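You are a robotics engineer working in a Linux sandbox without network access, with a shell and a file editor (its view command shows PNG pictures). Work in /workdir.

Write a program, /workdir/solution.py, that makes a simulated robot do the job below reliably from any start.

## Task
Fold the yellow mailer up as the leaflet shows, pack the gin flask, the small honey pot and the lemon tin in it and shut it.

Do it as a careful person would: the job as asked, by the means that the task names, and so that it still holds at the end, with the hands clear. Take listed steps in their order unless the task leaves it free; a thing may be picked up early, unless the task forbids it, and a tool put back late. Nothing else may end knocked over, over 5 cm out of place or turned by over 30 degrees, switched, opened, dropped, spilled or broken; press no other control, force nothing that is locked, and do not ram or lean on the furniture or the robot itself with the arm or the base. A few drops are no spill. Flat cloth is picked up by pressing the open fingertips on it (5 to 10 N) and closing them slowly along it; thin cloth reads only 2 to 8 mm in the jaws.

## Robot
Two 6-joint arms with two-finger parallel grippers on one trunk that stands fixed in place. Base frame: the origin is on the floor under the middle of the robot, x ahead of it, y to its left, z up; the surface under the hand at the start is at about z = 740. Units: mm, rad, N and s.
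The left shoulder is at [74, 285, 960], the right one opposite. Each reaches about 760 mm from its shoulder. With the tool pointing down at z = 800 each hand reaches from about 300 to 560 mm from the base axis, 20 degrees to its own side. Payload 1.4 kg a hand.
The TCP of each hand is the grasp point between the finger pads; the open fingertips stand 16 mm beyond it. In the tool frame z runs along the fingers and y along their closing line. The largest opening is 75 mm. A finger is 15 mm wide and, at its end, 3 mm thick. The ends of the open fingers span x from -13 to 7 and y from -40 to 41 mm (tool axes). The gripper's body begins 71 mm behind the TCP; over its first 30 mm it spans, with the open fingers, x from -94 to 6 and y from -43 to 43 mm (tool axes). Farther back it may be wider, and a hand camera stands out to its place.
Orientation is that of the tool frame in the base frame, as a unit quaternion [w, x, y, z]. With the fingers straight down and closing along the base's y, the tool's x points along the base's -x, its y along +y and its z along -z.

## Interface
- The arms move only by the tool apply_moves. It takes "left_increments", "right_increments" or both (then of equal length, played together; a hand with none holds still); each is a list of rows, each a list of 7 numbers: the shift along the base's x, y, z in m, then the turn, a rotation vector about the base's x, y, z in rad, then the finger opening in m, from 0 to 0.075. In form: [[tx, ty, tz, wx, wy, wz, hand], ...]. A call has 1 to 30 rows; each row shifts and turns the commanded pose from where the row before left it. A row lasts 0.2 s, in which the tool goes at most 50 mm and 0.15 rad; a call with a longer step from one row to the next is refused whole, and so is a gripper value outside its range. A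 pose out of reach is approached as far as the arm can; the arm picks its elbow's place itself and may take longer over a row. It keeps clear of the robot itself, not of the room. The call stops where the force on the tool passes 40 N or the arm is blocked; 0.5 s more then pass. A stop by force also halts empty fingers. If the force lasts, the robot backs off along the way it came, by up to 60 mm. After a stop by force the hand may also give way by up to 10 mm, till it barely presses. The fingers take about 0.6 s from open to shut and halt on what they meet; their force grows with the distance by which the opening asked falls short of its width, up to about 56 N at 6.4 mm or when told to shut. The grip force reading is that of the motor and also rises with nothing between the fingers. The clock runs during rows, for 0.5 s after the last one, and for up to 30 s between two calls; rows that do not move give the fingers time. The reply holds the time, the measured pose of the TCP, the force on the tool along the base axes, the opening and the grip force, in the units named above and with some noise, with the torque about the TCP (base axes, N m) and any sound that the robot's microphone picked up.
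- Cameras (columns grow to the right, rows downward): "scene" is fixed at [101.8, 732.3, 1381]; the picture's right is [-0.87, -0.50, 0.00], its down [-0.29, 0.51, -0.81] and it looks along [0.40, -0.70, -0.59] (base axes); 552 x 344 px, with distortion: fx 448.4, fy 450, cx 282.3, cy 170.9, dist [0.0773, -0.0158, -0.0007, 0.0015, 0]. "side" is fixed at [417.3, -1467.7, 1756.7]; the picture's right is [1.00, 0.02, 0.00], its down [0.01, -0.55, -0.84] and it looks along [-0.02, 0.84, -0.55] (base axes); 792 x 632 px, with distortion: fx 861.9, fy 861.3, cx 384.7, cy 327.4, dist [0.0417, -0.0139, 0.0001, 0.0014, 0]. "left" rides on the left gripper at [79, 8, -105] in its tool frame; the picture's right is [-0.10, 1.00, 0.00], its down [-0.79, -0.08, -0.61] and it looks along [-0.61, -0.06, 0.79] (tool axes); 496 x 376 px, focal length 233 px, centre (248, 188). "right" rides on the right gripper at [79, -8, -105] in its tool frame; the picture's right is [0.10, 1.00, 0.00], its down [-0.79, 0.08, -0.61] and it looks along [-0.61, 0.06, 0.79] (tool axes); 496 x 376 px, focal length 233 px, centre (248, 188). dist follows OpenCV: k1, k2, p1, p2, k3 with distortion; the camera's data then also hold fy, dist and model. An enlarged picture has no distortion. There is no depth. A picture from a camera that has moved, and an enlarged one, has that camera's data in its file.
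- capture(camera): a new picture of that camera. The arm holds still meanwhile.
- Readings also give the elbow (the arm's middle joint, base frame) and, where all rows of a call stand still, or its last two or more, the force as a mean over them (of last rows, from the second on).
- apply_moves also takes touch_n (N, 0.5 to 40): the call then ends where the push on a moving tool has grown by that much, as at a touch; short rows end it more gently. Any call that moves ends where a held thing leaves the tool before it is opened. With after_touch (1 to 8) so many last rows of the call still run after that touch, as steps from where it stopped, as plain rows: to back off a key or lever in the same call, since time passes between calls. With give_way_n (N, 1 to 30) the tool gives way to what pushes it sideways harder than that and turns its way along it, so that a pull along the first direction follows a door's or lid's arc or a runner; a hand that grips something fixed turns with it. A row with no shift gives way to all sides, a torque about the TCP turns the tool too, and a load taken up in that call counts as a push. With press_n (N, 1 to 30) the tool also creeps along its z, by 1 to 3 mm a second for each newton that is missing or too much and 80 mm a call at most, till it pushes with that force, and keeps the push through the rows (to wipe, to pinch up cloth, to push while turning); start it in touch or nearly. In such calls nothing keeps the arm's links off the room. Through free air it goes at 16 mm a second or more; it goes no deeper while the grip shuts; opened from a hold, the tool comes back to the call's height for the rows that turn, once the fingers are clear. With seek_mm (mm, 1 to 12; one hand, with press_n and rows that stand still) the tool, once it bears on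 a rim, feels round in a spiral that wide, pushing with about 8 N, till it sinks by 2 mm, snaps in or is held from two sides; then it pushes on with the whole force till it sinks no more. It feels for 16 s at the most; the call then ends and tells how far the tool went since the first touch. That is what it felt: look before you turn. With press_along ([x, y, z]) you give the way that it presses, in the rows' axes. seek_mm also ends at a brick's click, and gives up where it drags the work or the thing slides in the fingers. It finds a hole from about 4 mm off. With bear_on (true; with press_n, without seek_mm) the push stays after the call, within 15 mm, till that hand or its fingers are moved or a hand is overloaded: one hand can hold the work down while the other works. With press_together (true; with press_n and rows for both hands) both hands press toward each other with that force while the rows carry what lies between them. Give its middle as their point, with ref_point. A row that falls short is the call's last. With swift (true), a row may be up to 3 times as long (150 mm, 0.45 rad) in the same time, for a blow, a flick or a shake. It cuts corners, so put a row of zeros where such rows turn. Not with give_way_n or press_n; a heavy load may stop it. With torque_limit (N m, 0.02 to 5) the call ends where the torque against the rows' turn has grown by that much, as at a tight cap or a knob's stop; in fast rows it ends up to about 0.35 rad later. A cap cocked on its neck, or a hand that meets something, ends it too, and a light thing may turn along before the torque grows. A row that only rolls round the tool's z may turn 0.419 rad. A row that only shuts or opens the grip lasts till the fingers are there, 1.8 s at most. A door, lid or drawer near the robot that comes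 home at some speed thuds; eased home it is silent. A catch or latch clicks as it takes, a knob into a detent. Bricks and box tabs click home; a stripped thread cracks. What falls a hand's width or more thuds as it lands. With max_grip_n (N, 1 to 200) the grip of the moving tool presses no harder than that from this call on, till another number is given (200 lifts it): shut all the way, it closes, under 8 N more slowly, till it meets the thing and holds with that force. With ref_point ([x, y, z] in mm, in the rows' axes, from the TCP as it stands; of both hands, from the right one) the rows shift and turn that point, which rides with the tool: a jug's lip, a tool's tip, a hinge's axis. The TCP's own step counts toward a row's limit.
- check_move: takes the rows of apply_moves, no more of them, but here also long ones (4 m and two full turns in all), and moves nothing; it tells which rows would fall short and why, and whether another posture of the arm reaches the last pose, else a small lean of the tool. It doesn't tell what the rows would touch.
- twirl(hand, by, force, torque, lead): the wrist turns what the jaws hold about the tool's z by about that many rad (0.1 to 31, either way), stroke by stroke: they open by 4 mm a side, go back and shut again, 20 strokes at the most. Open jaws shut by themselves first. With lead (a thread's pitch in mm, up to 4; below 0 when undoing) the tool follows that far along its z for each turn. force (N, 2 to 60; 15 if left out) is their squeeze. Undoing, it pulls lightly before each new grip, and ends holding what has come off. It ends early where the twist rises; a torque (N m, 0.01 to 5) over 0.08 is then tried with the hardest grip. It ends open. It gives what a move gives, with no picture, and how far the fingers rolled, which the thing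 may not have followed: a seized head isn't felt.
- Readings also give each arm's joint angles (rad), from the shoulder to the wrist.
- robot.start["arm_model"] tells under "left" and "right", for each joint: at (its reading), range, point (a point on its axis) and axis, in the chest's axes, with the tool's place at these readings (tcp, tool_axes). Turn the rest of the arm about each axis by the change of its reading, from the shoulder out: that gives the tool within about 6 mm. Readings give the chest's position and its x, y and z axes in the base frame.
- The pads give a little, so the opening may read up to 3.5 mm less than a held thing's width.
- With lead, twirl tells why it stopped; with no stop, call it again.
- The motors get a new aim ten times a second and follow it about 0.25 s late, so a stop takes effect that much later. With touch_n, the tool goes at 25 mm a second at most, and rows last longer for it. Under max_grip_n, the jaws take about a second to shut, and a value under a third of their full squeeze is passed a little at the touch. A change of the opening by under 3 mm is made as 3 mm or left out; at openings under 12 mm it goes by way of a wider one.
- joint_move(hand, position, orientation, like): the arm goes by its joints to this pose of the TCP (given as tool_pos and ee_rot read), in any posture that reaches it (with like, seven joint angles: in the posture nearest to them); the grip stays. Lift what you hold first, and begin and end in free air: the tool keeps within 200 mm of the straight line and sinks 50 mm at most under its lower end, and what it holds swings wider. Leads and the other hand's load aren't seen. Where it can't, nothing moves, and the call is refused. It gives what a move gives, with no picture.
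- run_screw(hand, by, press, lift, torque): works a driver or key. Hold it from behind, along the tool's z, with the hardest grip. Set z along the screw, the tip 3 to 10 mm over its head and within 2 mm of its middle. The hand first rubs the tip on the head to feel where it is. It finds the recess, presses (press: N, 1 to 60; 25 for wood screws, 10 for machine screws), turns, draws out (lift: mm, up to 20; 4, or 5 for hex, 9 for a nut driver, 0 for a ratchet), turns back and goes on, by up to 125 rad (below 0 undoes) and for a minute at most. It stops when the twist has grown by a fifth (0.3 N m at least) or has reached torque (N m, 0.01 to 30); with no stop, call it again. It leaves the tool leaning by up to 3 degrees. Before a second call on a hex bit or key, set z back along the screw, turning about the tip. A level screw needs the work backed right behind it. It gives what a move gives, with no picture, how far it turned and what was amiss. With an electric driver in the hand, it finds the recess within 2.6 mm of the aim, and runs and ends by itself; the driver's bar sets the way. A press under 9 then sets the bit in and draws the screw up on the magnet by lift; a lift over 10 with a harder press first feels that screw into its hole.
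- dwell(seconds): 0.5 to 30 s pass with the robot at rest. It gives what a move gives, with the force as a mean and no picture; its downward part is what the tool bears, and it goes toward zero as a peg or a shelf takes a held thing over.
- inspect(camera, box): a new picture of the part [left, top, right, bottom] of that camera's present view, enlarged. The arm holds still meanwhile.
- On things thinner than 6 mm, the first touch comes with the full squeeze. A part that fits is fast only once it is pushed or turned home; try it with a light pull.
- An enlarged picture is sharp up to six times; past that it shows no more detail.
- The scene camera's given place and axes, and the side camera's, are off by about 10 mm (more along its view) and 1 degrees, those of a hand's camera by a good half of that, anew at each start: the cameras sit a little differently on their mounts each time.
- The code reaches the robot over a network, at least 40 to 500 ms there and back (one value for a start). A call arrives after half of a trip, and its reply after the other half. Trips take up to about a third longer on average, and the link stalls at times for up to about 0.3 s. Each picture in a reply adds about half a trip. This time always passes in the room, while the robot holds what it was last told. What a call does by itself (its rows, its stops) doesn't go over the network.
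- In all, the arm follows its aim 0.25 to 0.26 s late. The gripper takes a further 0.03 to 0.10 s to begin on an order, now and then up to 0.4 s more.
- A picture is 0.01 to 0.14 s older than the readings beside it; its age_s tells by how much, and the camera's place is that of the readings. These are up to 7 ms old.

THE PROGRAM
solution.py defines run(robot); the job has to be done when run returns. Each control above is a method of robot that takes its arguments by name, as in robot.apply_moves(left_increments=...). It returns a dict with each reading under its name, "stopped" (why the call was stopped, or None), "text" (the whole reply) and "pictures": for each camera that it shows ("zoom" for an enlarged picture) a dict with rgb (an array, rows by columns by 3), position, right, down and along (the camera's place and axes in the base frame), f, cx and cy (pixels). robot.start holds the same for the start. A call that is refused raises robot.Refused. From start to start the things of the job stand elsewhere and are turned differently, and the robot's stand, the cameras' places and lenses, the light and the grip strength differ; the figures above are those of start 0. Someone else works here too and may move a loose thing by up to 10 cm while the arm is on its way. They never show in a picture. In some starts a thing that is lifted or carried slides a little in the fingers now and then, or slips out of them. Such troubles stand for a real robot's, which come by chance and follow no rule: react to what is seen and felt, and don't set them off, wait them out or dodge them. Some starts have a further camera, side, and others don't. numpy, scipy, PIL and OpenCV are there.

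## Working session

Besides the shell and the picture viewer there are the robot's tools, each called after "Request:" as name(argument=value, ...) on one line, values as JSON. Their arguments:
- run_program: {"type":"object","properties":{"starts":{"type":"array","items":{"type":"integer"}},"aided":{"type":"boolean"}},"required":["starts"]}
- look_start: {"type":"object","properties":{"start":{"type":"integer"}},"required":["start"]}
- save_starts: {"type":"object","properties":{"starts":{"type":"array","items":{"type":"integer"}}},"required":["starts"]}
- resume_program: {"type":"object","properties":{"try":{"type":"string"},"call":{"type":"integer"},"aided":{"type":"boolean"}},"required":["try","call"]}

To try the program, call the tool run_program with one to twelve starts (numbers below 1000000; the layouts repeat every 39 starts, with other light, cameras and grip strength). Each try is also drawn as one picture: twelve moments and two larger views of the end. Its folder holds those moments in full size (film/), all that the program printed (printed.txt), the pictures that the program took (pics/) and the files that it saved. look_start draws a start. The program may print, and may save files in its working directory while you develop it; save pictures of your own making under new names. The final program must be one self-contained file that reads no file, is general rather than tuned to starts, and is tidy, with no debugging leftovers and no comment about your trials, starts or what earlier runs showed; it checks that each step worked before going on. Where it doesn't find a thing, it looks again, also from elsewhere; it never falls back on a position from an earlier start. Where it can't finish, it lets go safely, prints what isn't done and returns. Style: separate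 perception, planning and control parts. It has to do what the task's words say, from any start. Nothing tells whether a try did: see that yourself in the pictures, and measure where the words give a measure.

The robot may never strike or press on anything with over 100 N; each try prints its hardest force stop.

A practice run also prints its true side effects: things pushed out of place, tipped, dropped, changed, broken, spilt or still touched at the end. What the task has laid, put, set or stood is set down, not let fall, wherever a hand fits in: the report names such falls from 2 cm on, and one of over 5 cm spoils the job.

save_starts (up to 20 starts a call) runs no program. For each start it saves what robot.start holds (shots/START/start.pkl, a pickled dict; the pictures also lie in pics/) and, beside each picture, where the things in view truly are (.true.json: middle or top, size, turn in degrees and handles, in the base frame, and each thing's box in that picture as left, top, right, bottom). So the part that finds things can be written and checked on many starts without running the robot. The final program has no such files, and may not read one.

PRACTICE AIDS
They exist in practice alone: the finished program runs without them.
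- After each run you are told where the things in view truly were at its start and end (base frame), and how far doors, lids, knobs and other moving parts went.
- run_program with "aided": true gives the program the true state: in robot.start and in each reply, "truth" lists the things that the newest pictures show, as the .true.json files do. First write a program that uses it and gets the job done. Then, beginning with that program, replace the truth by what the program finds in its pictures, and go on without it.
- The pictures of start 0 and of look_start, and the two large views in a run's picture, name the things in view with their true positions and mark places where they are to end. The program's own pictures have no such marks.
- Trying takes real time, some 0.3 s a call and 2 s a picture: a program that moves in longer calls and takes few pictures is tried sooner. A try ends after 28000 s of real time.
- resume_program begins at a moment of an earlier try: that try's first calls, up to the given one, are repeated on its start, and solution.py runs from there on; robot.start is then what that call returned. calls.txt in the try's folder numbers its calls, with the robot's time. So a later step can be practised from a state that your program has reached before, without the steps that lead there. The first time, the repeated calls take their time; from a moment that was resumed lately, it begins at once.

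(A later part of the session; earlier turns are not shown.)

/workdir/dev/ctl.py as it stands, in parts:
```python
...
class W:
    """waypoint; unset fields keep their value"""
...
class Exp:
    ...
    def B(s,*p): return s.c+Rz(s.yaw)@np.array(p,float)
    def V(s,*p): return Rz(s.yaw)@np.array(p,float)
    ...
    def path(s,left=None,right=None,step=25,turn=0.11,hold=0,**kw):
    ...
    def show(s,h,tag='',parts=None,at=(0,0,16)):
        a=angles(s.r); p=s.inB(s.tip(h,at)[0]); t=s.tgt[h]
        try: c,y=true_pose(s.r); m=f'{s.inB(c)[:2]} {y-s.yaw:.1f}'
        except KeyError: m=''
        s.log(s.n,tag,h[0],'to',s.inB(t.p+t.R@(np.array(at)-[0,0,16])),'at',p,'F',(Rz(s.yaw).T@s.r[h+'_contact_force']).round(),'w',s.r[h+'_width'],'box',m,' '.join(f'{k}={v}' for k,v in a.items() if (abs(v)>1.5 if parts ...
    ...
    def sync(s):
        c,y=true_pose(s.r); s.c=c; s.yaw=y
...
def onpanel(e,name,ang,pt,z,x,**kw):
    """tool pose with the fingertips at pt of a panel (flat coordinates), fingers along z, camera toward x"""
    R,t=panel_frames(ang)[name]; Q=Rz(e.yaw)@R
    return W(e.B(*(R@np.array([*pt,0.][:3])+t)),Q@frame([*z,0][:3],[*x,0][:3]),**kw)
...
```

```bash
cd /workdir; cat dev/ctl.py; cat solution.py
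```

```text
from model import *
STD=('clock','left_','right_','chest','left joints','right joints')
KP=np.array([80,80,80,12,10,10.]); LAG=np.array([5,13,10,8,6,5])*1e-3
class W:
    """waypoint; unset fields keep their value"""
    def __init__(s,p=None,R=None,w=None,F=None,at=None): s.p=p;s.R=R;s.w=w;s.F=F;s.at=at
class Exp:
    DQ={'right':np.radians([-1.3,-0.8,1.5,-1,-2.8,0.4]),'left':np.radians([-0.1,-1,2.1,-3,-1.3,-0.1])}
    def __init__(s,robot,state=None):
        s.robot=robot; s.r=robot.start; s.f=open('log.txt','w'); s.n=0; s.hist=[]; s.pics=[]
        s.st=pickle.load(open('/workdir/shots/0/start.pkl','rb'))
        s.arm={h:Arm(s.st['arm_model'][h]) for h in('left','right')}
        s.lag={h:np.array([LAG,LAG]) for h in s.arm}; s.c=np.array([398.3,-62.6,741.5]); s.yaw=-98.3; s.A={}
        if state: s.cmd,s.tgt,s.c,s.yaw,s.slack,s.r,s.A,s.qt=pickle.load(open('/workdir/runs/'+state+'.pkl','rb'))
        else:
            s.cmd={h:s.read(h) for h in s.arm}; s.slack={h:np.zeros(6) for h in s.arm}; s.qt={h:s.q(h)+s.DQ[h] for h in s.arm}
            s.tgt={h:W(*s.tip(h),s.r[h+'_width'],np.zeros(3)) for h in s.arm}
    def log(s,*a): print(*a,file=s.f,flush=True)
    def mark(s,name):
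        pickle.dump((s.cmd,s.tgt,s.c,s.yaw,s.slack,{k:v for k,v in s.r.items() if k!='pictures'},s.A,s.qt),open(name+'.pkl','wb')); s.log('MARK',name,'call',s.n)
    def read(s,h): return np.array(s.r[h+'_tool_pos'],float),quatR(s.r[h+'_ee_rot'])
    def q(s,h): return s.arm[h].ik(*s.read(h),q6(s.r,h))[0]
    def tip(s,h,at=(0,0,16)):
        p,R=s.arm[h].fk(s.q(h)+s.DQ[h]); return p+R@at,R
    def B(s,*p): return s.c+Rz(s.yaw)@np.array(p,float)
    def V(s,*p): return Rz(s.yaw)@np.array(p,float)
    def inB(s,p): return Rz(s.yaw).T@(p-s.c)
    def RB(s,*a): return Rz(s.yaw+90)@tool(*a)
    def low(s,R,w):
        """tool point: lowest corner of the lower finger"""
        return np.array([5*-np.sign(R[2,0])*min(1,abs(R[2,0])*10),-np.sign(R[2,1])*w/2,16])
    def path(s,left=None,right=None,step=25,turn=0.11,hold=0,**kw):
        P={h:(w if isinstance(w,list) else [w]) for h,w in(('left',left),('right',right)) if w is not None}
        seq={h:[] for h in P}; qs={h:[] for h in P}
        for k in range(max(len(w) for w in P.values())):
            N=1; seg={}
            for h,ws in P.items():
                c=s.tgt[h]; t=ws[min(k,len(ws)-1)]; R=c.R if t.R is None else t.R
                p=c.p if t.p is None else t.p if t.at is None else t.p-R@(np.array(t.at)-[0,0,16])
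                t=W(p,R,c.w if t.w is None else t.w,c.F if t.F is None else np.array(t.F,float))
                a=Rot.from_matrix(t.R@c.R.T).as_rotvec(); seg[h]=(c,t,a); s.tgt[h]=t
                N=max(N,int(np.ceil(max(np.linalg.norm(t.p-c.p)/step,np.linalg.norm(a)/turn,np.linalg.norm(t.F-c.F)/5))))
            for h,(c,t,a) in seg.items():
                A=s.arm[h]
                for f in np.arange(1,N+1)/N:
                    R=rv(a*f)@c.R; p=c.p+f*(t.p-c.p); q,err=A.ik(p-16*R[:,2],R,s.qt[h])
                    if err>2e-3: s.log('UNREACH',h,s.inB(p),err,np.degrees(q)); raise RuntimeError('unreachable')
                    s.slack[h]=np.clip(s.slack[h]+(q-s.qt[h])/0.002,-1,1); s.qt[h]=q
                    _,_,O,X=A.fk(q,True); tau=np.cross(X,p-O)@(c.F+f*(t.F-c.F))/1000
                    k=s.slack[h]; qc=q+np.where(k>0,s.lag[h][0],s.lag[h][1])*k+tau/KP
                    seq[h].append((*A.fk(qc-s.DQ[h]),t.w)); qs[h].append((q,t.w))
        mg=1e9
        for k in range(len(qs[h])):
            mg=min(mg,gap(*[spheres(s.arm[a],a,*(qs[a][k] if a in P else (s.qt[a],s.tgt[a].w))) for a in('left','right')]))
        if mg<10: s.log('GAP',round(mg))
        if mg<-3: raise RuntimeError('arms too close')
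        rows={h:[] for h in P}
        for h in P:
            for p,R,g in seq[h]+[seq[h][-1]]*hold:
                c=s.cmd[h]; rows[h].append([*((p-c[0])/1000),*Rot.from_matrix(R@c[1].T).as_rotvec(),g/1000]); s.cmd[h]=(p,R)
        X=np.hstack([rows[h] for h in P]); out=[]
        for x in X:
            x=x.reshape(-1,7).copy(); n=int(max(np.linalg.norm(x[:,:3],axis=1).max()/0.049,np.linalg.norm(x[:,3:6],axis=1).max()/0.148))+1
            x[:,:6]/=n; out+=[x]*n
        for k in range(0,len(out),30):
            s.r=s.robot.apply_moves(**{h+'_increments':[x[i].tolist() for x in out[k:k+30]] for i,h in enumerate(P)},**kw); s.n+=1
            ex=[l for l in s.r['text'].split('\n') if not l.startswith(STD)]
            if ex: s.log('TEXT',ex)
            s.A.update(angles(s.r))
            if s.r['stopped'] or any('short by' in l for l in ex):
                s.look('side'); raise RuntimeError('stopped')
        for h in P: s.hist.append((h,s.cmd[h],s.tgt[h].F,s.qt[h]-s.DQ[h],{k:v for k,v in s.r.items() if k.startswith(h)}))
        pickle.dump(s.hist,open('hist.pkl','wb'))
    def settle(s,h,tol=1.2,n=3):
        for _ in range(n):
            q=s.q(h); err=np.linalg.norm(s.tip(h)[0]-s.tgt[h].p); s.errs=getattr(s,'errs',[])+[round(float(err),1)]
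            if err<tol: break
            d=s.arm[h].ik(*s.cmd[h],q)[0]-q; k=s.slack[h]
            for i,m in enumerate((k>0.9,k<-0.9)): s.lag[h][i][m]=np.clip((d*np.sign(k))[m],0.2*LAG[m],2.5*LAG[m])
            s.qt[h]=q+s.DQ[h]; s.path(**{h:W()})
        s.log('  settle',s.errs,round(float(np.linalg.norm(s.tip(h)[0]-s.tgt[h].p)),1)); s.errs=[]
    def here(s,h):
        """take the measured pose as the planned one"""
        s.tgt[h].p,s.tgt[h].R=s.tip(h); s.qt[h]=s.q(h)+s.DQ[h]
    def show(s,h,tag='',parts=None,at=(0,0,16)):
        a=angles(s.r); p=s.inB(s.tip(h,at)[0]); t=s.tgt[h]
        try: c,y=true_pose(s.r); m=f'{s.inB(c)[:2]} {y-s.yaw:.1f}'
        except KeyError: m=''
        s.log(s.n,tag,h[0],'to',s.inB(t.p+t.R@(np.array(at)-[0,0,16])),'at',p,'F',(Rz(s.yaw).T@s.r[h+'_contact_force']).round(),'w',s.r[h+'_width'],'box',m,' '.join(f'{k}={v}' for k,v in a.items() if (abs(v)>1.5 if parts is None else k in parts)))
    def look(s,cam='side',at=(0,0,20),half=130):
        if cam in('left','right') and half<100:
            sg=1 if cam=='right' else -1; d=np.array(at)-[79,-8*sg,-105]; z=d@[-.61,.06*sg,.79]; u=248+233*(d@[.1*sg,1,0])/z; v=188+233*(d@[-.79,.08*sg,-.61])/z; k=233*half/z
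            r=s.robot.inspect(camera=cam,box=[u-k*1.32,v-k,u+k*1.32,v+k]); p=r['pictures']['zoom']
        elif cam in('left','right'): r=s.robot.capture(camera=cam); p=r['pictures'][cam]
        elif half is None: r=s.robot.capture(camera=cam); p=r['pictures'][cam]
        else:
            p0=s.st['pictures'][cam]; P=s.B(*at); c=proj(p0,P); h=half*p0['f']/((P-p0['position'])@p0['along']); a=p0['rgb'].shape[1]/p0['rgb'].shape[0]
            r=s.robot.inspect(camera=cam,box=[float(x) for x in(c[0]-h*a,c[1]-h,c[0]+h*a,c[1]+h)]); p=r['pictures']['zoom']
        s.r={**s.r,**r}; s.n+=1; s.A.update(angles(s.r))
        im=cv2.resize((255*(p['rgb'][:,:,::-1]/255.)**0.8).astype('u1'),(440,330),interpolation=cv2.INTER_AREA); cv2.putText(im,str(s.n),(5,20),0,0.7,(0,0,255),2)
        s.pics.append(im); L=s.pics+[0*im]*(-len(s.pics)%3)
        cv2.imwrite('/workdir/v/a.png',np.vstack([np.hstack(L[i:i+3]) for i in range(0,len(L),3)]))
        return p
    def sync(s):
        c,y=true_pose(s.r); s.c=c; s.yaw=y
def guard(f):
    def run(robot):
        try: f(robot)
        except RuntimeError as x: print('ERR',x)
    return run
def swing(e,h,point,axis,deg,step=6,**kw):
    """waypoints that turn the present target about an axis (box frame)"""
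    t=e.tgt[h]; n=int(np.ceil(abs(deg)/step)); P=e.B(*point); out=[]
    for f in np.arange(1,n+1)/n:
        r=rv(e.V(*axis)*np.radians(deg)*f); out.append(W(P+r@(t.p-P),r@t.R,**kw))
    return out
def compl(e,h,at=(0,0,16)):
    A=e.arm[h]; p,R,O,X=A.fk(e.qt[h],True); J=np.cross(X,p+R@at-O).T; return J@np.diag(1/KP)@J.T/1000
def follow(e,h,fn,ts,parts,f=0,fmax=16,gain=0.8,step=6,quiet=False):
    """fn(t)->(W, unit push direction); the push force is adapted to the measured lag"""
    for t in ts:
        w,d=fn(t); F0=np.zeros(3) if w.F is None else w.F; w.F=F0+f*d; at=(0,0,16) if w.at is None else w.at
        e.path(**{h:w},step=step); err=w.p-e.tip(h,at)[0]; c=d@compl(e,h,at)@d
        if not quiet: e.log('   ',e.n,t,'f %.1f'%f,'err',Rz(e.yaw).T@err,'lag %.1f c %.1f'%(err@d,c),' '.join(f'{k}={e.A[k]}' for k in parts))
        f=float(np.clip(f+gain*(err@d)/c,0,fmax))
    return f
def onpanel(e,name,ang,pt,z,x,**kw):
    """tool pose with the fingertips at pt of a panel (flat coordinates), fingers along z, camera toward x"""
    R,t=panel_frames(ang)[name]; Q=Rz(e.yaw)@R
    return W(e.B(*(R@np.array([*pt,0.][:3])+t)),Q@frame([*z,0][:3],[*x,0][:3]),**kw)
def away(e,h,d,**kw): t=e.tgt[h]; return W(t.p-d*t.R[:,2],**kw)
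def keys(K,n):
    """rows interpolated between key rows, n[i] steps each"""
    K=np.array(K,float); n=[n]*(len(K)-1) if np.isscalar(n) else n
    return [tuple(np.round(a+(b-a)*f,1).tolist()) for a,b,m in zip(K,K[1:],n) for f in np.arange(1,m+1)/m]
def face(e,name,ang,pt,R,w,finger,off=1.5):
    """fingertip (finger=+-1 along tool y) on the outside of a panel; returns W and the push direction"""
    Q,t=panel_frames(ang)[name]; a=np.array([0,finger*(w/2+1),16])
    return W(e.B(*(Q@np.array([*pt,-off])+t)),R,w,at=a),e.V(*Q[:,2])
def straddle(e,O,I,y=0,s=1,pitch=0,**kw):
    """outer fingertip at O=(x,z), inner one at I; s=1 right side"""
    d=np.array(I,float)-O; w=np.hypot(*d); roll=np.degrees(np.arctan2(d[1],-d[0]))
    return W(e.B(s*O[0],y,O[1]),e.RB(0,pitch,s*roll),w,at=np.array([0,-s*w/2,16]),**kw)
import sys; sys.path.insert(0,'/workdir/dev')
from ctl import *
@guard
def run(robot):
    e=Exp(robot,'053_start0/ear'); B=e.B; V=e.V; e.sync()
    P=['outR','topR','inR','front','feR']
    def G(f,d=0,**kw): return onpanel(e,'front',{'front':f},(-50-.42*d,-94-.9*d),(.42,.9),(-1,0),**kw)
    def fn(k,finger=-1): al,be,ga,x,roll,w=k; return face(e,'inR',{'outR':al,'topR':be,'inR':ga},(x,0),e.RB(0,0,roll),w,finger)
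    e.path(right=[W(B(170,-20,110)),fn((0,20,0,240,42,44))[0]])
    e.path(left=W(F=(0,0,0))); e.path(left=[W(e.tgt['left'].p+[0,0,90]),G(58,70,w=30),G(58,35),G(58)],step=20); e.path(left=W(w=0),hold=3)
    e.path(left=[G(f) for f in(66,74,82,90)]); e.path(left=W(F=V(0,2,-12))); e.show('left','wall',P); e.sync()
    e.path(right=fn((0,12,0,225,42,44))[0]); e.settle('right'); e.path(right=fn((0,14,0,199,42,44))[0],step=8)
    f=follow(e,'right',fn,keys([(0,14,0,199,42,44),(10,36,3,197,42,44),(45,42,6,194,35,44),(90,48,8,194,25,44),(94,90,12,194,15,44)],[1,2,3,3]),P,0.3)
    e.path(right=[fn(k)[0] for k in keys([(92,90,12,194,15,44),(42,35,0,194,35,44)],6)]+[W(F=(0,0,0))],step=15)
    e.path(right=away(e,'right',50)); e.show('right','off',P); e.sync(); e.mark('A')
    def I(al,be,ga,r=26):
        Q,t=panel_frames({'outR':al,'topR':be,'inR':ga})['inR']; return (Q@[158.2+r,0,-1.5]+t)[[0,2]]
    a0=[e.A[k] for k in P[:3]]
    lead=lambda *k: straddle(e,I(*k)+[43,-34],I(*k))
    e.path(right=[W(B(190,0,120)),lead(a0[0]-10,a0[1]-8,0)]); e.settle('right')
    for k in keys([(a0[0],a0[1],0),(88,80,8)],4): e.path(right=lead(*k),step=6); e.show('right',k,P)
    for k in [(90,82,8),(90,95,10),(90,100,25),(90,100,40),(90,95,60),(90,90,75),(90,90,90)]:
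        e.path(right=straddle(e,(94,33),I(*k),F=V(-1,0,-2)),step=6,hold=1); e.show('right',k,P)
        if k[2]==40: e.look('side',(90,0,30),70); e.look('right',at=(0,0,16),half=70)
    e.mark('near')
    e.path(right=W(w=0),hold=3); e.show('right','shut',P); e.look('right',at=(0,0,16),half=70)
    e.path(right=W(F=V(0,0,-12))); e.show('right','press',P)
    e.path(right=W(F=(0,0,0))); e.path(right=W(w=26),hold=3); e.show('right','open',P); e.mark('end')
```

```bash
cd /workdir; cat dev/base.py; cat dev/model.py
```

```text
import numpy as np, cv2, pickle, time, os, json
from scipy.spatial.transform import Rotation as Rot
np.set_printoptions(precision=1,suppress=True,linewidth=200)
def unit(v): v=np.asarray(v,float); return v/np.linalg.norm(v)
def rv(v): return Rot.from_rotvec(v).as_matrix()
def Rz(d): return rv([0,0,np.radians(d)])
def quatR(q): return Rot.from_quat([q[1],q[2],q[3],q[0]]).as_matrix()
DOWN=np.diag([-1.,1,-1])
def frame(z,x):
    z=unit(z); x=np.asarray(x,float); x=unit(x-z*(x@z)); return np.column_stack([x,np.cross(z,x),z])
def proj(p,P):
    d=np.asarray(P,float)-p['position']; w=d@p['along']; x=d@p['right']/w; y=d@p['down']/w
    if 'dist' in p:
        k1,k2,p1,p2,k3=p['dist']; r2=x*x+y*y; f=1+k1*r2+k2*r2*r2
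        x,y=x*f+2*p1*x*y+p2*(r2+2*x*x),y*f+p1*(r2+2*y*y)+2*p2*x*y
    return np.stack([x*p['f']+p['cx'],y*p.get('fy',p['f'])+p['cy']],-1)
def loadpic(path):
    p=json.load(open(path[:-4]+'.json'))
    for k in ['position','right','down','along']: p[k]=np.array(p[k])
    p['rgb']=cv2.imread(path)[:,:,::-1].copy(); return p
class Bot:
    def __init__(s,robot):
        s.robot=robot; s.r=robot.start; s.f=open('log.txt','w')
        s.cmd={h:[s.pos(h),s.rot(h),s.r[h+'_width']] for h in ['left','right']}
        s.hist=[]; s.n=0
    def log(s,*a): print(*a,file=s.f,flush=True)
    def pos(s,h): return np.array(s.r[h+'_tool_pos'],float)
    def rot(s,h): return quatR(s.r[h+'_ee_rot'])
    def force(s,h): return np.array(s.r[h+'_contact_force'],float)
    def go(s,left=None,right=None,step=25,turn=0.12,n=1,**kw):
        tg={h:t for h,t in [('left',left),('right',right)] if t is not None}
        N=n; rows={}
        for h,t in tg.items():
            c=s.cmd[h]; t=tg[h]=[c[i] if i>=len(t) or t[i] is None else (np.array(t[i],float) if i<2 else t[i]) for i in range(3)]
            w=Rot.from_matrix(t[1]@c[1].T).as_rotvec(); d=t[0]-c[0]
            N=max(N,int(np.ceil(np.linalg.norm(d)/step)),int(np.ceil(np.linalg.norm(w)/turn))); rows[h]=(d,w,t[2])
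        for k in range(0,N,30):
            m=min(30,N-k)
            s.r=s.robot.apply_moves(**{h+'_increments':[[*(d/N/1000),*(w/N),g/1000]]*m for h,(d,w,g) in rows.items()},**kw); s.n+=1
            if s.r['stopped']: s.log('STOP',s.r['stopped']); break
        for h,t in tg.items():
            s.cmd[h]=t if not s.r['stopped'] else [s.pos(h),s.rot(h),t[2]]
        s.hist.append(({h:list(c) for h,c in s.cmd.items()},{k:v for k,v in s.r.items() if k not in('pictures','text')}))
        if 'click' in s.r['text'] or 'sound' in s.r['text']: s.log('SOUND',[l for l in s.r['text'].split('\n') if 'click' in l or 'sound' in l])
        return s.r
    def zoom(s,cam,P,half):
        p=s.robot.start['pictures'][cam] if cam in('scene','side') else None
        c=proj(p,P); h=half*p['f']/((np.array(P)-p['position'])@p['along']); a=p['rgb'].shape[1]/p['rgb'].shape[0]
        s.r={**s.r,**s.robot.inspect(camera=cam,box=[float(x) for x in(c[0]-h*a,c[1]-h,c[0]+h*a,c[1]+h)])}; s.n+=1
        return s.r['pictures']['zoom']
    def cap(s,cam):
        s.r={**s.r,**s.robot.capture(camera=cam)}; s.n+=1; return s.r['pictures'][cam]
    def save(s): pickle.dump(s.hist,open('hist.pkl','wb'))
class Arm:
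    def __init__(s,m,chest=(0,0,960)):
        I=[0,1,3,4,5,6]; s.I=I
        s.at=np.array(m['at'])[I]; s.lim=np.array(m['range'])[I]; s.pt=np.array(m['point'])[I]+chest
        s.ax=np.array(m['axis'])[I]; s.ax/=np.linalg.norm(s.ax,axis=1)[:,None]
        s.tcp=np.array(m['tcp'])+chest; u,_,v=np.linalg.svd(np.array(m['tool_axes']).T); s.R0=u@v
    def fk(s,q,full=False):
        R=np.eye(3); t=np.zeros(3); P=[];A=[]
        for i in range(6):
            P.append(R@s.pt[i]+t); A.append(R@s.ax[i])
            a=s.ax[i]; th=q[i]-s.at[i]; K=np.array([[0,-a[2],a[1]],[a[2],0,-a[0]],[-a[1],a[0],0]])
            r=np.eye(3)+np.sin(th)*K+(1-np.cos(th))*K@K
            t=t+R@(s.pt[i]-r@s.pt[i]); R=R@r
        p=R@s.tcp+t
        if full: return p,R@s.R0,np.array(P),np.array(A)
        return p,R@s.R0
    def jac(s,q):
        p,R,P,A=s.fk(q,True); return np.vstack([np.cross(A,p-P).T,A.T])
    def ik(s,p,R,q=None,it=40):
        q=s.at.copy() if q is None else np.array(q,float)
        for _ in range(it):
            p0,R0,P,A=s.fk(q,True); e=np.r_[(p-p0)/200,Rot.from_matrix(R@R0.T).as_rotvec()]
            if np.abs(e).max()<2e-4: break
            J=np.vstack([np.cross(A,p0-P).T/200,A.T])
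            d=np.linalg.solve(J.T@J+1e-3*np.eye(6),J.T@e); d*=min(1,0.5/np.abs(d).max())
            q=np.clip(q+d,s.lim[:,0],s.lim[:,1])
        return q,np.abs(e).max()
def q6(r,h): return np.array(r[h+'_joint angles'])[[0,1,3,4,5,6]]
def tool(yaw=0,pitch=0,roll=0):
    """yaw about z; pitch>0: fingers point away from the camera side (forward); roll>0: fingers point left"""
    return Rz(yaw)@rv([0,-np.radians(pitch),0])@rv([np.radians(roll),0,0])@DOWN
SPH=np.array([(0,1,0,0,10,6),(0,1,-8,3,-10,11),(0,1,-12,5,-35,15),(0,1,-45,8,-45,13),(0,1,-85,6,-55,12),(0,1,-5,10,-58,12),
    (0,2,-5,28,-72,15),(0,2,-84,30,-72,15),(0,2,-44,28,-72,15),
    (0,0,-44,0,-100,30),(0,0,-44,0,-135,31),(0,0,-44,0,-170,32),(0,0,87,0,-116,18),(0,0,45,0,-116,8),(0,0,10,0,-116,8),(0,0,-85,0,-95,14),
    (1,0,70,0,-76,34),(1,0,35,0,-72,30),(1,0,65,0,-45,32),(1,0,-4,0,-3,47),(1,2,9,8,0,42),
    (2,0,-45,0,20,45),(2,0,-100,0,35,42),(2,0,-160,0,40,42)],float)
_m=SPH[SPH[:,1]>0].copy(); _m[:,3]*=-1; SPG=np.r_[SPH[:,1]==1,-1.*(_m[:,1]==1)]; SPH=np.vstack([SPH,_m])
def spheres(arm,h,q,g):
    p,R,P,Ax=arm.fk(q,True); head=(1 if h=='left' else -1)*Ax[4]; pitch=Ax[3]; f=unit(P[3]-P[2])
    O=np.array([p,P[3],P[3]]); M=np.array([R,np.column_stack([head,pitch,np.cross(head,pitch)]),np.column_stack([f,pitch,np.cross(f,pitch)])])
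    loc=SPH[:,2:5].copy(); loc[:,1]+=SPG*g/2; i=SPH[:,0].astype(int)
    return O[i]+np.einsum('sij,sj->si',M[i],loc)
def gap(a,b): return (np.linalg.norm(a[:,None]-b[None],axis=2)-SPH[:,5][:,None]-SPH[:,5]).min()
from base import *
T=3.0; ZT=740.0
def mir(p): return [(-x,y) for x,y in p]
def sym(p): return p+mir(p)[::-1]
def flipy(p): return [(x,-y) for x,y in p]
EAR=[(90,57.4),(136,57.4),(139,60.8),(139,93),(114.5,108),(90,109.3)]
WING=[(82,114),(92,117),(102.5,125.3),(116,139.5),(129.6,158.3),(129.6,192.7),(82,209.6)]
# name: parent, hinge point, hinge axis, outline
PANELS={'base':(None,None,None,[(93.3,-54),(93.3,54),(-93.3,54),(-93.3,-54)]),
 'front':('base',(0,-54),(-1,0),sym([(90,-54),(90,-111.2),(10.5,-111.2),(7.4,-103.8),(0.1,-100.7)])),
 'back':('base',(0,54),(1,0),sym([(90,54),(90,112)])),
 'lid':('back',(0,112),(1,0),sym([(82,112),(82,216.7)])),
 'tuck':('lid',(0,216.7),(1,0),sym([(76.6,216.7),(76.6,249),(75,256.5),(70.7,263),(64.2,267.3),(56.6,268.8)]))}
for s,k in((1,'R'),(-1,'L')):
    m=(lambda p:p) if s>0 else mir
    PANELS['fe'+k]=('front',(90*s,0),(0,-s),m(flipy(EAR)))
    PANELS['be'+k]=('back',(90*s,0),(0,-s),m(EAR))
    PANELS['out'+k]=('base',(93.3*s,0),(0,-s),m([(93.3,-55.2),(151.3,-55.2),(151.3,55.2),(93.3,55.2)]))
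    PANELS['top'+k]=('out'+k,(151.3*s,0),(0,-s),m([(151.3,-51.2),(158.2,-51),(158.2,51),(151.3,51.2)]))
    PANELS['in'+k]=('top'+k,(158.2*s,0),(0,-s),m([(158.2,-51),(213,-48.3),(213,48.3),(158.2,51)]))
    PANELS['wing'+k]=('lid',(82*s,0),(0,-s),m(WING))
LONG={'front':'front wall','back':'back wall','lid':'lid','tuck':'tuck flap'}
for k,n in(('R','right'),('L','left')):
    LONG.update({'fe'+k:n+' front ear','be'+k:n+' back ear','out'+k:n+' outer wall','top'+k:n+' wall top','in'+k:n+' inner wall','wing'+k:n+' lid wing'})
SHORT={'yellow mailer '+v:k for k,v in LONG.items()}
def angles(r): return {SHORT[t['name']]:t['now'] for t in r['truth'] if t['name'] in SHORT}
def true_pose(r):
    th={t['name']:t for t in r['truth']}; m=th['yellow mailer']; c=np.array(m['centre'],float); c[2]=741.5
    num=0j
    for n,t in th.items():
        if n in SHORT and PANELS[SHORT[n]][0]=='base':
            a=complex(*PANELS[SHORT[n]][1]); b=complex(*(np.array(t['pivot'])-c)[:2]); num+=b*a.conjugate()
    y=m['yaw']
    if abs(num)>0: y=y+0.5*((np.degrees(np.angle(num))-y+180)%360-180)
    return c,y
def panel_frames(ang):
    F={'base':(np.eye(3),np.zeros(3))}
    for n,(par,p,a,_) in PANELS.items():
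        if par:
            R,t=F[par]; r=rv(np.radians(ang.get(n,0))*np.array([*a,0.])); p=np.array([*p,0.])
            F[n]=(R@r,t+R@(p-r@p))
    return F
def flat_edges(step=4):
    """outline samples of the flat blank: points, outward normals"""
    polys=[np.array(v[3],'f4') for v in PANELS.values()]; P=[];N=[]
    for po in polys:
        sg=np.sign(cv2.contourArea(po,True))
        for a,b in zip(po,np.roll(po,-1,0)):
            L=np.linalg.norm(b-a)
            if L<6: continue
            d=(b-a)/L; n=sg*np.array([d[1],-d[0]])
            for t in np.linspace(2.5,L-2.5,max(1,int(L/step))):
                p=a+d*t
                if all(cv2.pointPolygonTest(q,tuple(map(float,p+n*k)),False)<0 for q in polys for k in(2,6)): P.append([*p,1.5]);N.append([*n,0])
    return np.array(P),np.array(N)
FP,FN=flat_edges()
def yellow(rgb):
    f=rgb.astype('f4'); return np.minimum(f[...,0],f[...,1]*1.15)-f[...,2]
def samp(im,uv): return cv2.remap(im,uv[...,0].astype('f4'),uv[...,1].astype('f4'),cv2.INTER_LINEAR,borderValue=float('nan'))
def moved(p,x):
    R=rv(x[3:]); q=dict(p); q['position']=p['position']+x[:3]
    for k in('right','down','along'): q[k]=R@p[k]
    return q
def fit_cam(p,c,yaw,x0=None,radii=(40,30,20,12,8,5,3,3),dark=None):
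    """camera pose correction from the flat blank at a known place"""
    Y=cv2.GaussianBlur(yellow(p['rgb']),(0,0),0.7); G=p['rgb'].astype('f4').mean(2)
    lev=np.percentile(Y[Y>30],60); Y=np.clip(Y/lev,-0.1,1.1)
    R=Rz(yaw); P=FP@R.T+c; N=FN@R.T; x=np.zeros(6) if x0 is None else x0.copy()
    white=np.percentile(G,80)
    for rad in radii:
        q=moved(p,x); uv=proj(q,P-0.5); uv=proj(q,P)-0.5
        t=proj(q,P+np.cross([0,0,1],N))-0.5-uv; n=np.stack([t[:,1],-t[:,0]],1); n/=np.linalg.norm(n,axis=1)[:,None]
        n*=np.sign(((proj(q,P+N)-0.5-uv)*n).sum(1))[:,None]
        s=np.arange(-rad-4,rad+4.1,0.5); S=uv[:,None]+s[None,:,None]*n[:,None]
        y=samp(Y,S); g=samp(G,S)
        d=(y[:,6:-10]-y[:,10:-6]); ok=(g[:,16:]>0.45*white)&(y[:,16:]<0.4)
        d=np.nan_to_num(d*ok); ss=s[8:-8]
        j=np.argmax(d*np.exp(-0.3*(ss/rad)**2),1); i=np.arange(len(j)); good=(d[i,j]>0.3)&(j>0)&(j<len(ss)-1)&((P-q['position'])@q['along']>20)
        j=np.clip(j,1,len(ss)-2); a,b,cc=d[i,j-1],d[i,j],d[i,j+1]
        off=ss[j]+0.5*np.clip(0.5*(a-cc)/(a-2*b+cc-1e-9),-1,1)
        tgt=uv+off[:,None]*n
        f=lambda x:((proj(moved(p,x),P[good])-0.5-tgt[good])*n[good]).sum(1)
        for it in range(4):
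            r=f(x); J=np.stack([(f(x+e)-r)/e.sum() for e in np.diag([.1,.1,.1,1e-3,1e-3,1e-3])],1)
            w=1/(1+(r/(0.2*rad))**2); pr=np.diag([1/15**2]*3+[1/0.08**2]*3)*(0.3*rad)**2*3
            x=x-np.linalg.solve(J.T@(J*w[:,None])+pr,J.T@(w*r)+pr@x)
    r=f(x); return x,np.sum(np.abs(r)<1),np.median(np.abs(r)),(np.flatnonzero(good),r)
def draw(p,c,yaw,ang={},k=2,col=(0,0,255)):
    im=cv2.resize(p['rgb'][:,:,::-1].copy(),None,fx=k,fy=k,interpolation=cv2.INTER_CUBIC); R=Rz(yaw)
    for n,(r,t) in panel_frames(ang).items():
        P=np.array([[x,y,1.5] for x,y in PANELS[n][3]]); P=(P@r.T+t)@R.T+c
        if ((P-p['position'])@p['along']).min()>5: cv2.polylines(im,[((proj(p,P)*k-0.5)*16).astype('i4')],True,col,1,cv2.LINE_AA,4)
    return im
```

```bash
cd /workdir; cat runs/056_start0/log.txt | cut -c1-220; ls runs | tail -5; cat last.sh; ls pics start0 start0/pics; cat shots/0/pics/000_scene.true.json | head -c 5000
```

```text
6 wall l to [-50. -54.  40.] at [-50.3 -50.9  39.5] F [-1. -7. 12.] w 2.3 box [0. 1.] 0.8 front=89.0 inR=-0.2 topR=24.0 outR=-0.9 feR=66.4
  settle [0.6] 0.6
    9 (10.0, 36.0, 3.0, 197.0, 42.0, 44.0) f 0.3 err [1.8 4.2 2.5] lag 0.3 c 5.3 outR=9.2 topR=34.4 inR=3.8 front=89.1 feR=66.4
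    10 (27.5, 39.0, 4.5, 195.5, 38.5, 44.0) f 0.3 err [-3.4  0.8  4.4] lag 4.6 c 5.1 outR=10.5 topR=54.5 inR=10.4 front=88.8 feR=66.8
    11 (45.0, 42.0, 6.0, 194.0, 35.0, 44.0) f 1.1 err [6.7 3.8 0.4] lag -6.7 c 4.2 outR=-0.4 topR=29.3 inR=-0.6 front=88.9 feR=67.0
    12 (60.0, 44.0, 6.7, 194.0, 31.7, 44.0) f 0.0 err [2.4 0.5 1.2] lag -2.7 c 3.3 outR=-0.2 topR=29.3 inR=-0.6 front=89.0 feR=67.0
    13 (75.0, 46.0, 7.3, 194.0, 28.3, 44.0) f 0.0 err [ 3.4 -1.2 -0.4] lag -2.4 c 2.5 outR=-0.1 topR=29.3 inR=-0.6 front=89.1 feR=67.0
    14 (90.0, 48.0, 8.0, 194.0, 25.0, 44.0) f 0.0 err [ 3.1 -0.6 -1.2] lag -0.7 c 2.1 outR=-0.0 topR=29.3 inR=-0.6 front=89.1 feR=67.0
    15 (91.3, 62.0, 9.3, 194.0, 21.7, 44.0) f 0.0 err [ 3.  -0.  -0.8] lag -0.1 c 2.2 outR=-0.0 topR=29.3 inR=-0.6 front=89.2 feR=67.0
    16 (92.7, 76.0, 10.7, 194.0, 18.3, 44.0) f 0.0 err [ 2.8 -0.2 -0.6] lag 0.6 c 2.6 outR=-0.0 topR=29.3 inR=-0.6 front=89.2 feR=67.0
    17 (94.0, 90.0, 12.0, 194.0, 15.0, 44.0) f 0.2 err [ 3.8 -1.3 -0.8] lag 1.8 c 3.3 outR=-0.0 topR=29.3 inR=-0.6 front=89.2 feR=67.0
19 off r to [157.3  -0.  134.2] at [154.9  -0.4 134.9] F [-1. -1. -3.] w 43.9 box [0. 1.] -0.0 front=89.3 inR=-0.6 feR=67.0 topR=29.2 outR=-0.0
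MARK A call 19
  settle [37.8, 37.5, 37.3] 37.4
24 (22.0, 41.9, 2.0) r to [183.6  -0.   34. ] at [177.3 -10.2  30.1] F [ 1.  3. -1.] w 55.0 box [0. 0.] 0.1 inR=-0.6 topR=29.2 front=89.4 outR=-0.0 feR=67.0
25 (44.0, 54.6, 4.0) r to [151.3  -0.   55.8] at [148.1  -6.4  50.5] F [ 3.  2. -1.] w 55.2 box [0. 0.] 0.1 inR=3.4 topR=41.1 front=89.4 outR=8.1 feR=67.0
26 (66.0, 67.3, 6.0) r to [114.9  -0.   59.1] at [117.3  -4.6  53.4] F [ 3.  5. -1.] w 55.2 box [0. 0.] 0.1 inR=9.2 feR=67.0 topR=92.7 front=89.4 outR=8.7
27 (88.0, 80.0, 8.0) r to [84.2 -0.  45.7] at [87.5 -6.2 34.4] F [2. 5. 2.] w 55.0 box [-1.  0.] 0.1 feR=93.5 inR=6.8 outR=-0.0 front=89.5 topR=150.6
28 (90, 82, 8) r to [77.2 -0.  46.7] at [78.4 -8.7 30.2] F [ 0. -6.  4.] w 43.0 box [-1.  0.] 0.1 feR=101.4 inR=6.7 outR=-0.0 front=89.5 topR=157.3
29 (90, 95, 10) r to [77.5 -0.  42.6] at [73.5 -8.3 35.2] F [ 1. -2. -1.] w 38.2 box [-1.  0.] 0.1 feR=94.0 inR=5.5 front=89.5 outR=-0.0 topR=152.1
30 (90, 100, 25) r to [79.2  0.  38.1] at [75.4 -7.6 32. ] F [ 2. -4. -1.] w 31.1 box [-1.  0.] 0.1 feR=89.1 front=89.5 outR=0.1 inR=1.2 topR=86.1
31 (90, 100, 40) r to [81.3 -0.  35.4] at [ 77.5 -10.7  23.2] F [ 2. -6.  0.] w 26.0 box [-1.  0.] 0.1 feR=89.6 outR=0.1 front=89.5 inR=1.2 topR=84.9
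34 (90, 95, 60) r to [84.  -0.  33.7] at [ 80.  -10.1  21.6] F [ 2. -4.  1.] w 20.2 box [-1.  0.] 0.1 feR=90.3 outR=0.1 front=89.5 inR=1.2 topR=84.9
35 (90, 90, 75) r to [86.1  0.  33.1] at [ 82.2 -10.1  20.6] F [ 3. -5.  1.] w 16.1 box [-1.  1.] 0.1 feR=90.1 outR=0.1 front=89.5 inR=1.2 topR=84.9
36 (90, 90, 90) r to [89.5 -0.  32.5] at [84.9 -9.6 20.6] F [ 4. -5.  0.] w 8.5 box [-1.  1.] 0.1 feR=95.5 outR=0.1 front=89.5 inR=1.2 topR=84.9
MARK near call 36
37 shut r to [89.5 -0.  32.5] at [88.3 -8.7 21.1] F [ 6. -3.  2.] w 3.2 box [-1.  1.] 0.2 feR=91.5 outR=0.1 front=90.1 inR=1.2 topR=84.9
39 press r to [89.5 -0.  32.5] at [88.4 -9.  19.3] F [ 6. -3.  9.] w 3.2 box [-1.  1.] 0.2 feR=91.4 outR=0.1 front=90.3 inR=1.2 topR=84.9
41 open r to [89.5 -0.  32.5] at [87.2 -7.8 23.2] F [ 3. -3.  1.] w 26.0 box [-1.  1.] 0.3 feR=80.8 outR=0.1 front=90.0 inR=1.2 topR=84.9
MARK end call 41
052_start0
053_start0
054_start0
055_start0
056_start0
#!/bin/bash
cat $(ls -d /workdir/runs/*|tail -1)/log.txt
pics:

start0:
pics

start0/pics:
000_left.json
000_left.png
000_right.json
000_right.png
000_scene.json
000_scene.png
000_side.json
000_side.png
{"time_s": 0.0, "things": [{"name": "yellow mailer", "centre": [398.0, -63.0, 741.0], "size": [186.0, 108.0, 3.0], "yaw": -98.0, "tilt": 0, "foot_top_z": [740.0, 743.0], "box": [300, 157, 384, 215]}, {"name": "gin flask", "centre": [425.0, 259.0, 751.0], "size": [54.0, 108.0, 23.0], "yaw": 180.0, "tilt": 0, "foot_top_z": [740.0, 763.0], "box": [230, 248, 279, 301]}, {"name": "yellow mailer inside", "top": [402.0, -63.0, 743.0], "size": [142.0, 81.0], "yaw": -98.0}, {"name": "small honey pot", "centre": [303.0, -439.0, 756.0], "size": [41.0, 41.0, 33.0], "yaw": 156.0, "tilt": 0, "foot_top_z": [740.0, 773.0], "box": [423, 107, 441, 124]}, {"name":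 "lemon tin", "centre": [421.0, -387.0, 749.0], "size": [52.0, 52.0, 19.0], "yaw": 136.0, "tilt": 0, "foot_top_z": [740.0, 759.0]}, {"name": "yellow mailer left front ear", "centre": [334.0, 62.0, 741.0], "handles": [[341.0, 79.0, 741.0]], "moves": "turns", "axis": [0.99, -0.15, 0.0], "pivot": [329.0, 39.0, 741.0], "now": -0.0, "shut_open": [90.0, 0.0], "box": [332, 215, 366, 237]}, {"name": "yellow mailer front wall", "centre": [317.0, -50.0, 741.0], "moves": "turns", "axis": [0.15, 0.99, 0.0], "pivot": [345.0, -55.0, 741.0], "now": 0.0, "shut_open": [90.0, 0.0], "box": [343, 173, 407, 227]}, {"name": "yellow mailer left outer wall", "centre": [416.0, 59.0, 741.0], "moves": "turns", "axis": [0.99, -0.15, 0.0], "pivot": [412.0, 30.0, 741.0], "now": -0.0, "shut_open": [90.0, 0.0], "box": [283, 195, 342, 232]}, {"name": "yellow mailer left wall top", "centre": [421.0, 91.0, 741.0], "moves": "turns", "axis": [0.99, -0.15, 0.0], "pivot": [420.0, 87.0, 741.0], "now": 0.0, "shut_open": [90.0, 0.0], "box": [283, 210, 325, 232]}, {"name": "yellow mailer right inner wall", "centre": [371.0, -247.0, 741.0], "handles": [[368.0, -268.0, 741.0]], "moves": "turns", "axis": [-0.99, 0.15, 0.0], "pivot": [376.0, -219.0, 741.0], "now": 0.0, "shut_open": [90.0, 0.0], "box": [360, 137, 405, 160]}, {"name": "yellow mailer right wall top", "centre": [376.0, -216.0, 741.0], "moves": "turns", "axis": [-0.99, 0.15, 0.0], "pivot": [376.0, -212.0, 741.0], "now": 0.0, "shut_open": [90.0, 0.0], "box": [358, 146, 396, 161]}, {"name": "yellow mailer right front ear", "centre": [301.0, -163.0, 741.0], "handles": [[302.0, -182.0, 741.0]], "moves": "turns", "axis": [-0.99, 0.15, 0.0], "pivot": [303.0, -139.0, 741.0], "now": -0.0, "shut_open": [90.0, 0.0], "box": [385, 164, 410, 182]}, {"name": "yellow mailer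 right outer wall", "centre": [381.0, -184.0, 741.0], "moves": "turns", "axis": [-0.99, 0.15, 0.0], "pivot": [385.0, -155.0, 741.0], "now": -0.0, "shut_open": [90.0, 0.0], "box": [345, 147, 396, 173]}, {"name": "yellow mailer left inner wall", "centre": [426.0, 122.0, 741.0], "handles": [[429.0, 143.0, 741.0]], "moves": "turns", "axis": [0.99, -0.15, 0.0], "pivot": [421.0, 94.0, 741.0], "now": 0.0, "shut_open": [90.0, 0.0], "box": [267, 211, 323, 248]}, {"name": "yellow mailer left back ear", "centre": [496.0, 38.0, 741.0], "handles": [[495.0, 57.0, 741.0]], "moves": "turns", "axis": [0.99, -0.15, 0.0], "pivot": [494.0, 14.0, 741.0], "now": 0.0, "shut_open": [90.0, 0.0], "box": [273, 185, 299, 206]}, {"name": "yellow mailer right back ear", "centre": [463.0, -187.0, 741.0], "handles": [[456.0, -204.0, 741.0]], "moves": "turns", "axis": [-0.99, 0.15, 0.0], "pivot": [468.0, -164.0, 741.0], "now": 0.0, "shut_open": [90.0, 0.0], "box": [326, 143, 352, 157]}]}
```

View /workdir/start0/pics/000_scene.png

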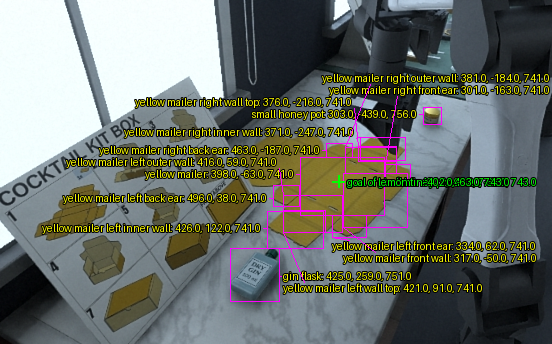

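View /workdir/v/a.png

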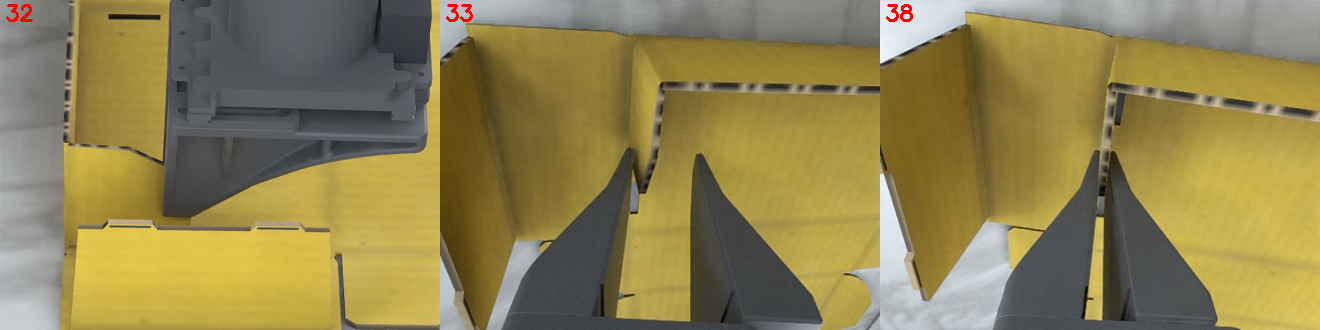

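```bash
cd /workdir; cat runs/055_start0/solution.py | head -20; grep -n MARK runs/055_start0/log.txt; cat > solution.py <<'E'
import sys; sys.path.insert(0,'/workdir/dev')
from ctl import *
@guard
def run(robot):
    e=Exp(robot,'049_start0/end'); B=e.B; V=e.V; e.sync()
    P=['front','feR','feL']
    def G(f,d=0,**kw): return onpanel(e,'front',{'front':f},(-50-.42*d,-94-.9*d),(.42,.9),(-1,0),**kw)
    e.path(right=[W(e.tgt['right'].p+[0,0,60]),W(B(190,-20,130))])
    e.path(left=W(F=(0,0,0))); e.path(left=[W(e.tgt['left'].p+[0,0,90]),G(58,70,w=30),G(58,35),G(58)],step=20); e.path(left=W(w=0),hold=3)
    def go(a,b): e.path(left=[G(f) for f in np.linspace(a,b,6)[1:]])
    def free(tag):
        e.path(left=W(w=40),hold=3); e.show('left',tag,P); e.path(left=W(w=0),hold=3)
    go(58,100); e.show('left','up',P)
    for i in range(4): robot.dwell(seconds=30)
    go(100,60); free('after dwell')
    for i in range(5): go(60,102); go(102,60)
    free('after cycles')
    for i in range(3): go(60,102); go(102,10); go(10,60)
    go(60,102); go(102,60); free('after big cycles')
    go(60,102); e.path(left=W(F=V(0,0,-8)))
    for f in(108,114,120): e.path(left=G(f)); e.show('left',f,P)
    e.path(left=W(F=(0,0,0))); go(120,60); free('after hard')
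E
grep -n MARK runs/049_start0/log.txt; tail -3 runs/049_start0/calls.txt
```

```text
import sys; sys.path.insert(0,'/workdir/dev')
from ctl import *
@guard
def run(robot):
    e=Exp(robot,'053_start0/end'); B=e.B; V=e.V; e.sync()
    P=['outR','topR','inR','front','feR']
    def G(f,d=0,**kw): return onpanel(e,'front',{'front':f},(-50-.42*d,-94-.9*d),(.42,.9),(-1,0),**kw)
    e.path(left=W(F=(0,0,0))); e.path(left=[W(e.tgt['left'].p+[0,0,90]),G(58,70,w=30),G(58,35),G(58)],step=20); e.path(left=W(w=0),hold=3)
    e.path(left=[G(f) for f in(66,74,82,90)]); e.path(left=W(F=V(0,2,-10))); e.show('left','wall',P); e.sync(); e.mark('held')
    def fn(k,finger=1): al,be,ga,x,roll,w=k; return face(e,'inR',{'outR':al,'topR':be,'inR':ga},(x,0),e.RB(0,0,roll),w,finger)
    e.path(right=[W(B(170,0,130)),fn((35,25,40,192,15,60))[0]]); e.settle('right')
    f=follow(e,'right',fn,keys([(35,25,40,194,15,60),(55,33,46,194,15,62),(87,45,50,194,15,66),(88,50,90,194,8,54),(90,70,95,194,0,32)],[1,3,3,3]),P,0.3,fmax=4)
    e.look('side',(90,0,30),90); e.mark('near')
    t=e.tgt['right']
    for w in (22,16,10,0):
        e.path(right=W(B(90,0,25),e.RB(0,0,0),w,F=(0,0,0)),hold=2); e.show('right',w,P)
    e.look('scene',(90,0,30),70); e.look('right',at=(0,0,16),half=70); e.mark('pinch')
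    for F in (8,16):
        e.path(right=W(F=V(0,0,-F))); e.show('right',F,P)
    e.path(right=W(F=(0,0,0))); e.path(right=W(w=26),hold=3); e.show('right','open',P); e.look('side',(90,0,30),90); e.mark('end')
2:MARK held call 5
14:MARK near call 20
19:MARK pinch call 26
23:MARK end call 31
7:MARK flat call 12
24:MARK end call 30
96 126.1 s apply_moves
97 127.1 s apply_moves
98 127.2 s inspect
```

Request:
resume_program(try="049_start0", call=98, aided=true)

```text
start 0: the program ran to its end; ended at 300 s after 25 calls; force stops 0; side effects: kit box front is still touched; picture: runs/057_start0/film.png
truly, at the start (base frame, mm): yellow mailer middle [398.0, -63.0, 741.0], turned -98.0 degrees; gin flask middle [425.0, 259.0, 751.0], turned 180.0 degrees; yellow mailer inside top [402.0, -63.0, 743.0], turned -98.0 degrees; small honey pot middle [303.0, -439.0, 756.0], turned 156.0 degrees; lemon tin middle [421.0, -387.0, 749.0], turned 136.0 degrees; yellow mailer left front ear middle [334.0, 62.0, 741.0], turned to -0.0 degrees (shut 90.0, open 0.0); yellow mailer front wall middle [317.0, -50.0, 741.0], turned to 0.0 degrees (shut 90.0, open 0.0); yellow mailer left outer wall middle [416.0, 59.0, 741.0], turned to -0.0 degrees (shut 90.0, open 0.0); yellow mailer left wall top middle [421.0, 91.0, 741.0], turned to 0.0 degrees (shut 90.0, open 0.0); yellow mailer right inner wall middle [371.0, -247.0, 741.0], turned to 0.0 degrees (shut 90.0, open 0.0); yellow mailer right wall top middle [376.0, -216.0, 741.0], turned to 0.0 degrees (shut 90.0, open 0.0); yellow mailer right front ear middle [301.0, -163.0, 741.0], turned to -0.0 degrees (shut 90.0, open 0.0); yellow mailer right outer wall middle [381.0, -184.0, 741.0], turned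 to -0.0 degrees (shut 90.0, open 0.0); yellow mailer left inner wall middle [426.0, 122.0, 741.0], turned to 0.0 degrees (shut 90.0, open 0.0); yellow mailer left back ear middle [496.0, 38.0, 741.0], turned to 0.0 degrees (shut 90.0, open 0.0); yellow mailer right back ear middle [463.0, -187.0, 741.0], turned to 0.0 degrees (shut 90.0, open 0.0)
truly, at the end (base frame, mm): yellow mailer middle [420.0, -70.0, 743.0], turned -89.0 degrees; gin flask middle [425.0, 259.0, 751.0], turned 180.0 degrees; yellow mailer inside top [424.0, -70.0, 744.0], turned -89.0 degrees; small honey pot middle [303.0, -439.0, 756.0], turned 156.0 degrees; lemon tin middle [421.0, -387.0, 749.0], turned 136.0 degrees; yellow mailer front wall middle [371.0, -71.0, 772.0], turned to 99.6 degrees (shut 90.0, open 0.0); yellow mailer left front ear middle [370.0, 43.0, 769.0], turned to 0.5 degrees (shut 90.0, open 0.0); yellow mailer left outer wall middle [418.0, 52.0, 742.0], turned to 0.8 degrees (shut 90.0, open 0.0); yellow mailer left wall top middle [418.0, 85.0, 742.0], turned to -0.0 degrees (shut 90.0, open 0.0); yellow mailer right front ear middle [372.0, -184.0, 772.0], turned to -0.0 degrees (shut 90.0, open 0.0); yellow mailer right inner wall middle [422.0, -257.0, 742.0], turned to 1.0 degrees (shut 90.0, open 0.0); yellow mailer back wall middle [503.0, -69.0, 743.0], turned to 0.3 degrees (shut 90.0, open 0.0); yellow mailer left back ear middle [500.0, 44.0, 742.0], turned to 1.1 degrees (shut 90.0, open 0.0); yellow mailer left inner wall middle [418.0, 116.0, 742.0], turned to -0.0 degrees (shut 90.0, open 0.0); yellow mailer right wall top middle [422.0, -225.0, 742.0], turned to 1.3 degrees (shut 90.0, open 0.0); yellow mailer right outer wall middle [421.0, -193.0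, 743.0], turned to -2.7 degrees (shut 90.0, open 0.0)
truly, parts that move: yellow mailer left front ear turns from 90 (shut) to 0 (open) degrees: -0 at the start, -0 to 0.6 on the way, 0.5 at the end; yellow mailer front wall turns from 90 (shut) to 0 (open) degrees: 0 at the start, 0 to 99.8 on the way, 99.6 at the end; yellow mailer left outer wall turns from 90 (shut) to 0 (open) degrees: -0 at the start, -0 to 1 on the way, 0.8 at the end; yellow mailer left wall top turns from 90 (shut) to 0 (open) degrees: 0 at the start, 0 to 0 on the way, -0 at the end; yellow mailer right inner wall turns from 90 (shut) to 0 (open) degrees: 0 at the start, 0 to 1.1 on the way, 1 at the end; yellow mailer right wall top turns from 90 (shut) to 0 (open) degrees: 0 at the start, 0 to 1.3 on the way, 1.3 at the end; yellow mailer right front ear turns from 90 (shut) to 0 (open) degrees: -0 at the start, -0 to -0 on the way, -0 at the end; yellow mailer right outer wall turns from 90 (shut) to 0 (open) degrees: -0 at the start, -3.6 to -0 on the way, -2.7 at the end
ERR unreachable
```

```bash
cd /workdir; ./last.sh | cut -c1-200
```

```text
5 up l to [-50.  -47.1  39.4] at [-46.4 -44.7  42.3] F [-4. -7.  1.] w 2.3 box [1. 1.] 0.1 front=97.4 feL=0.6 feR=-0.0
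7 after dwell l to [-50.  -74.   34.6] at [-48.9 -74.1  35.8] F [1. 2. 0.] w 40.5 box [0. 1.] 0.8 front=59.4 feL=0.5 feR=-0.0
19 after cycles l to [-50.  -74.   34.6] at [-49.3 -73.5  36. ] F [-1.  0.  1.] w 40.2 box [1. 3.] 0.8 front=59.3 feL=0.5 feR=-0.0
UNREACH left [-50. -92.  11.] 0.022058987179803875 [ 72.6  62.8 137.3 -88.  134.8 -68.1]
```

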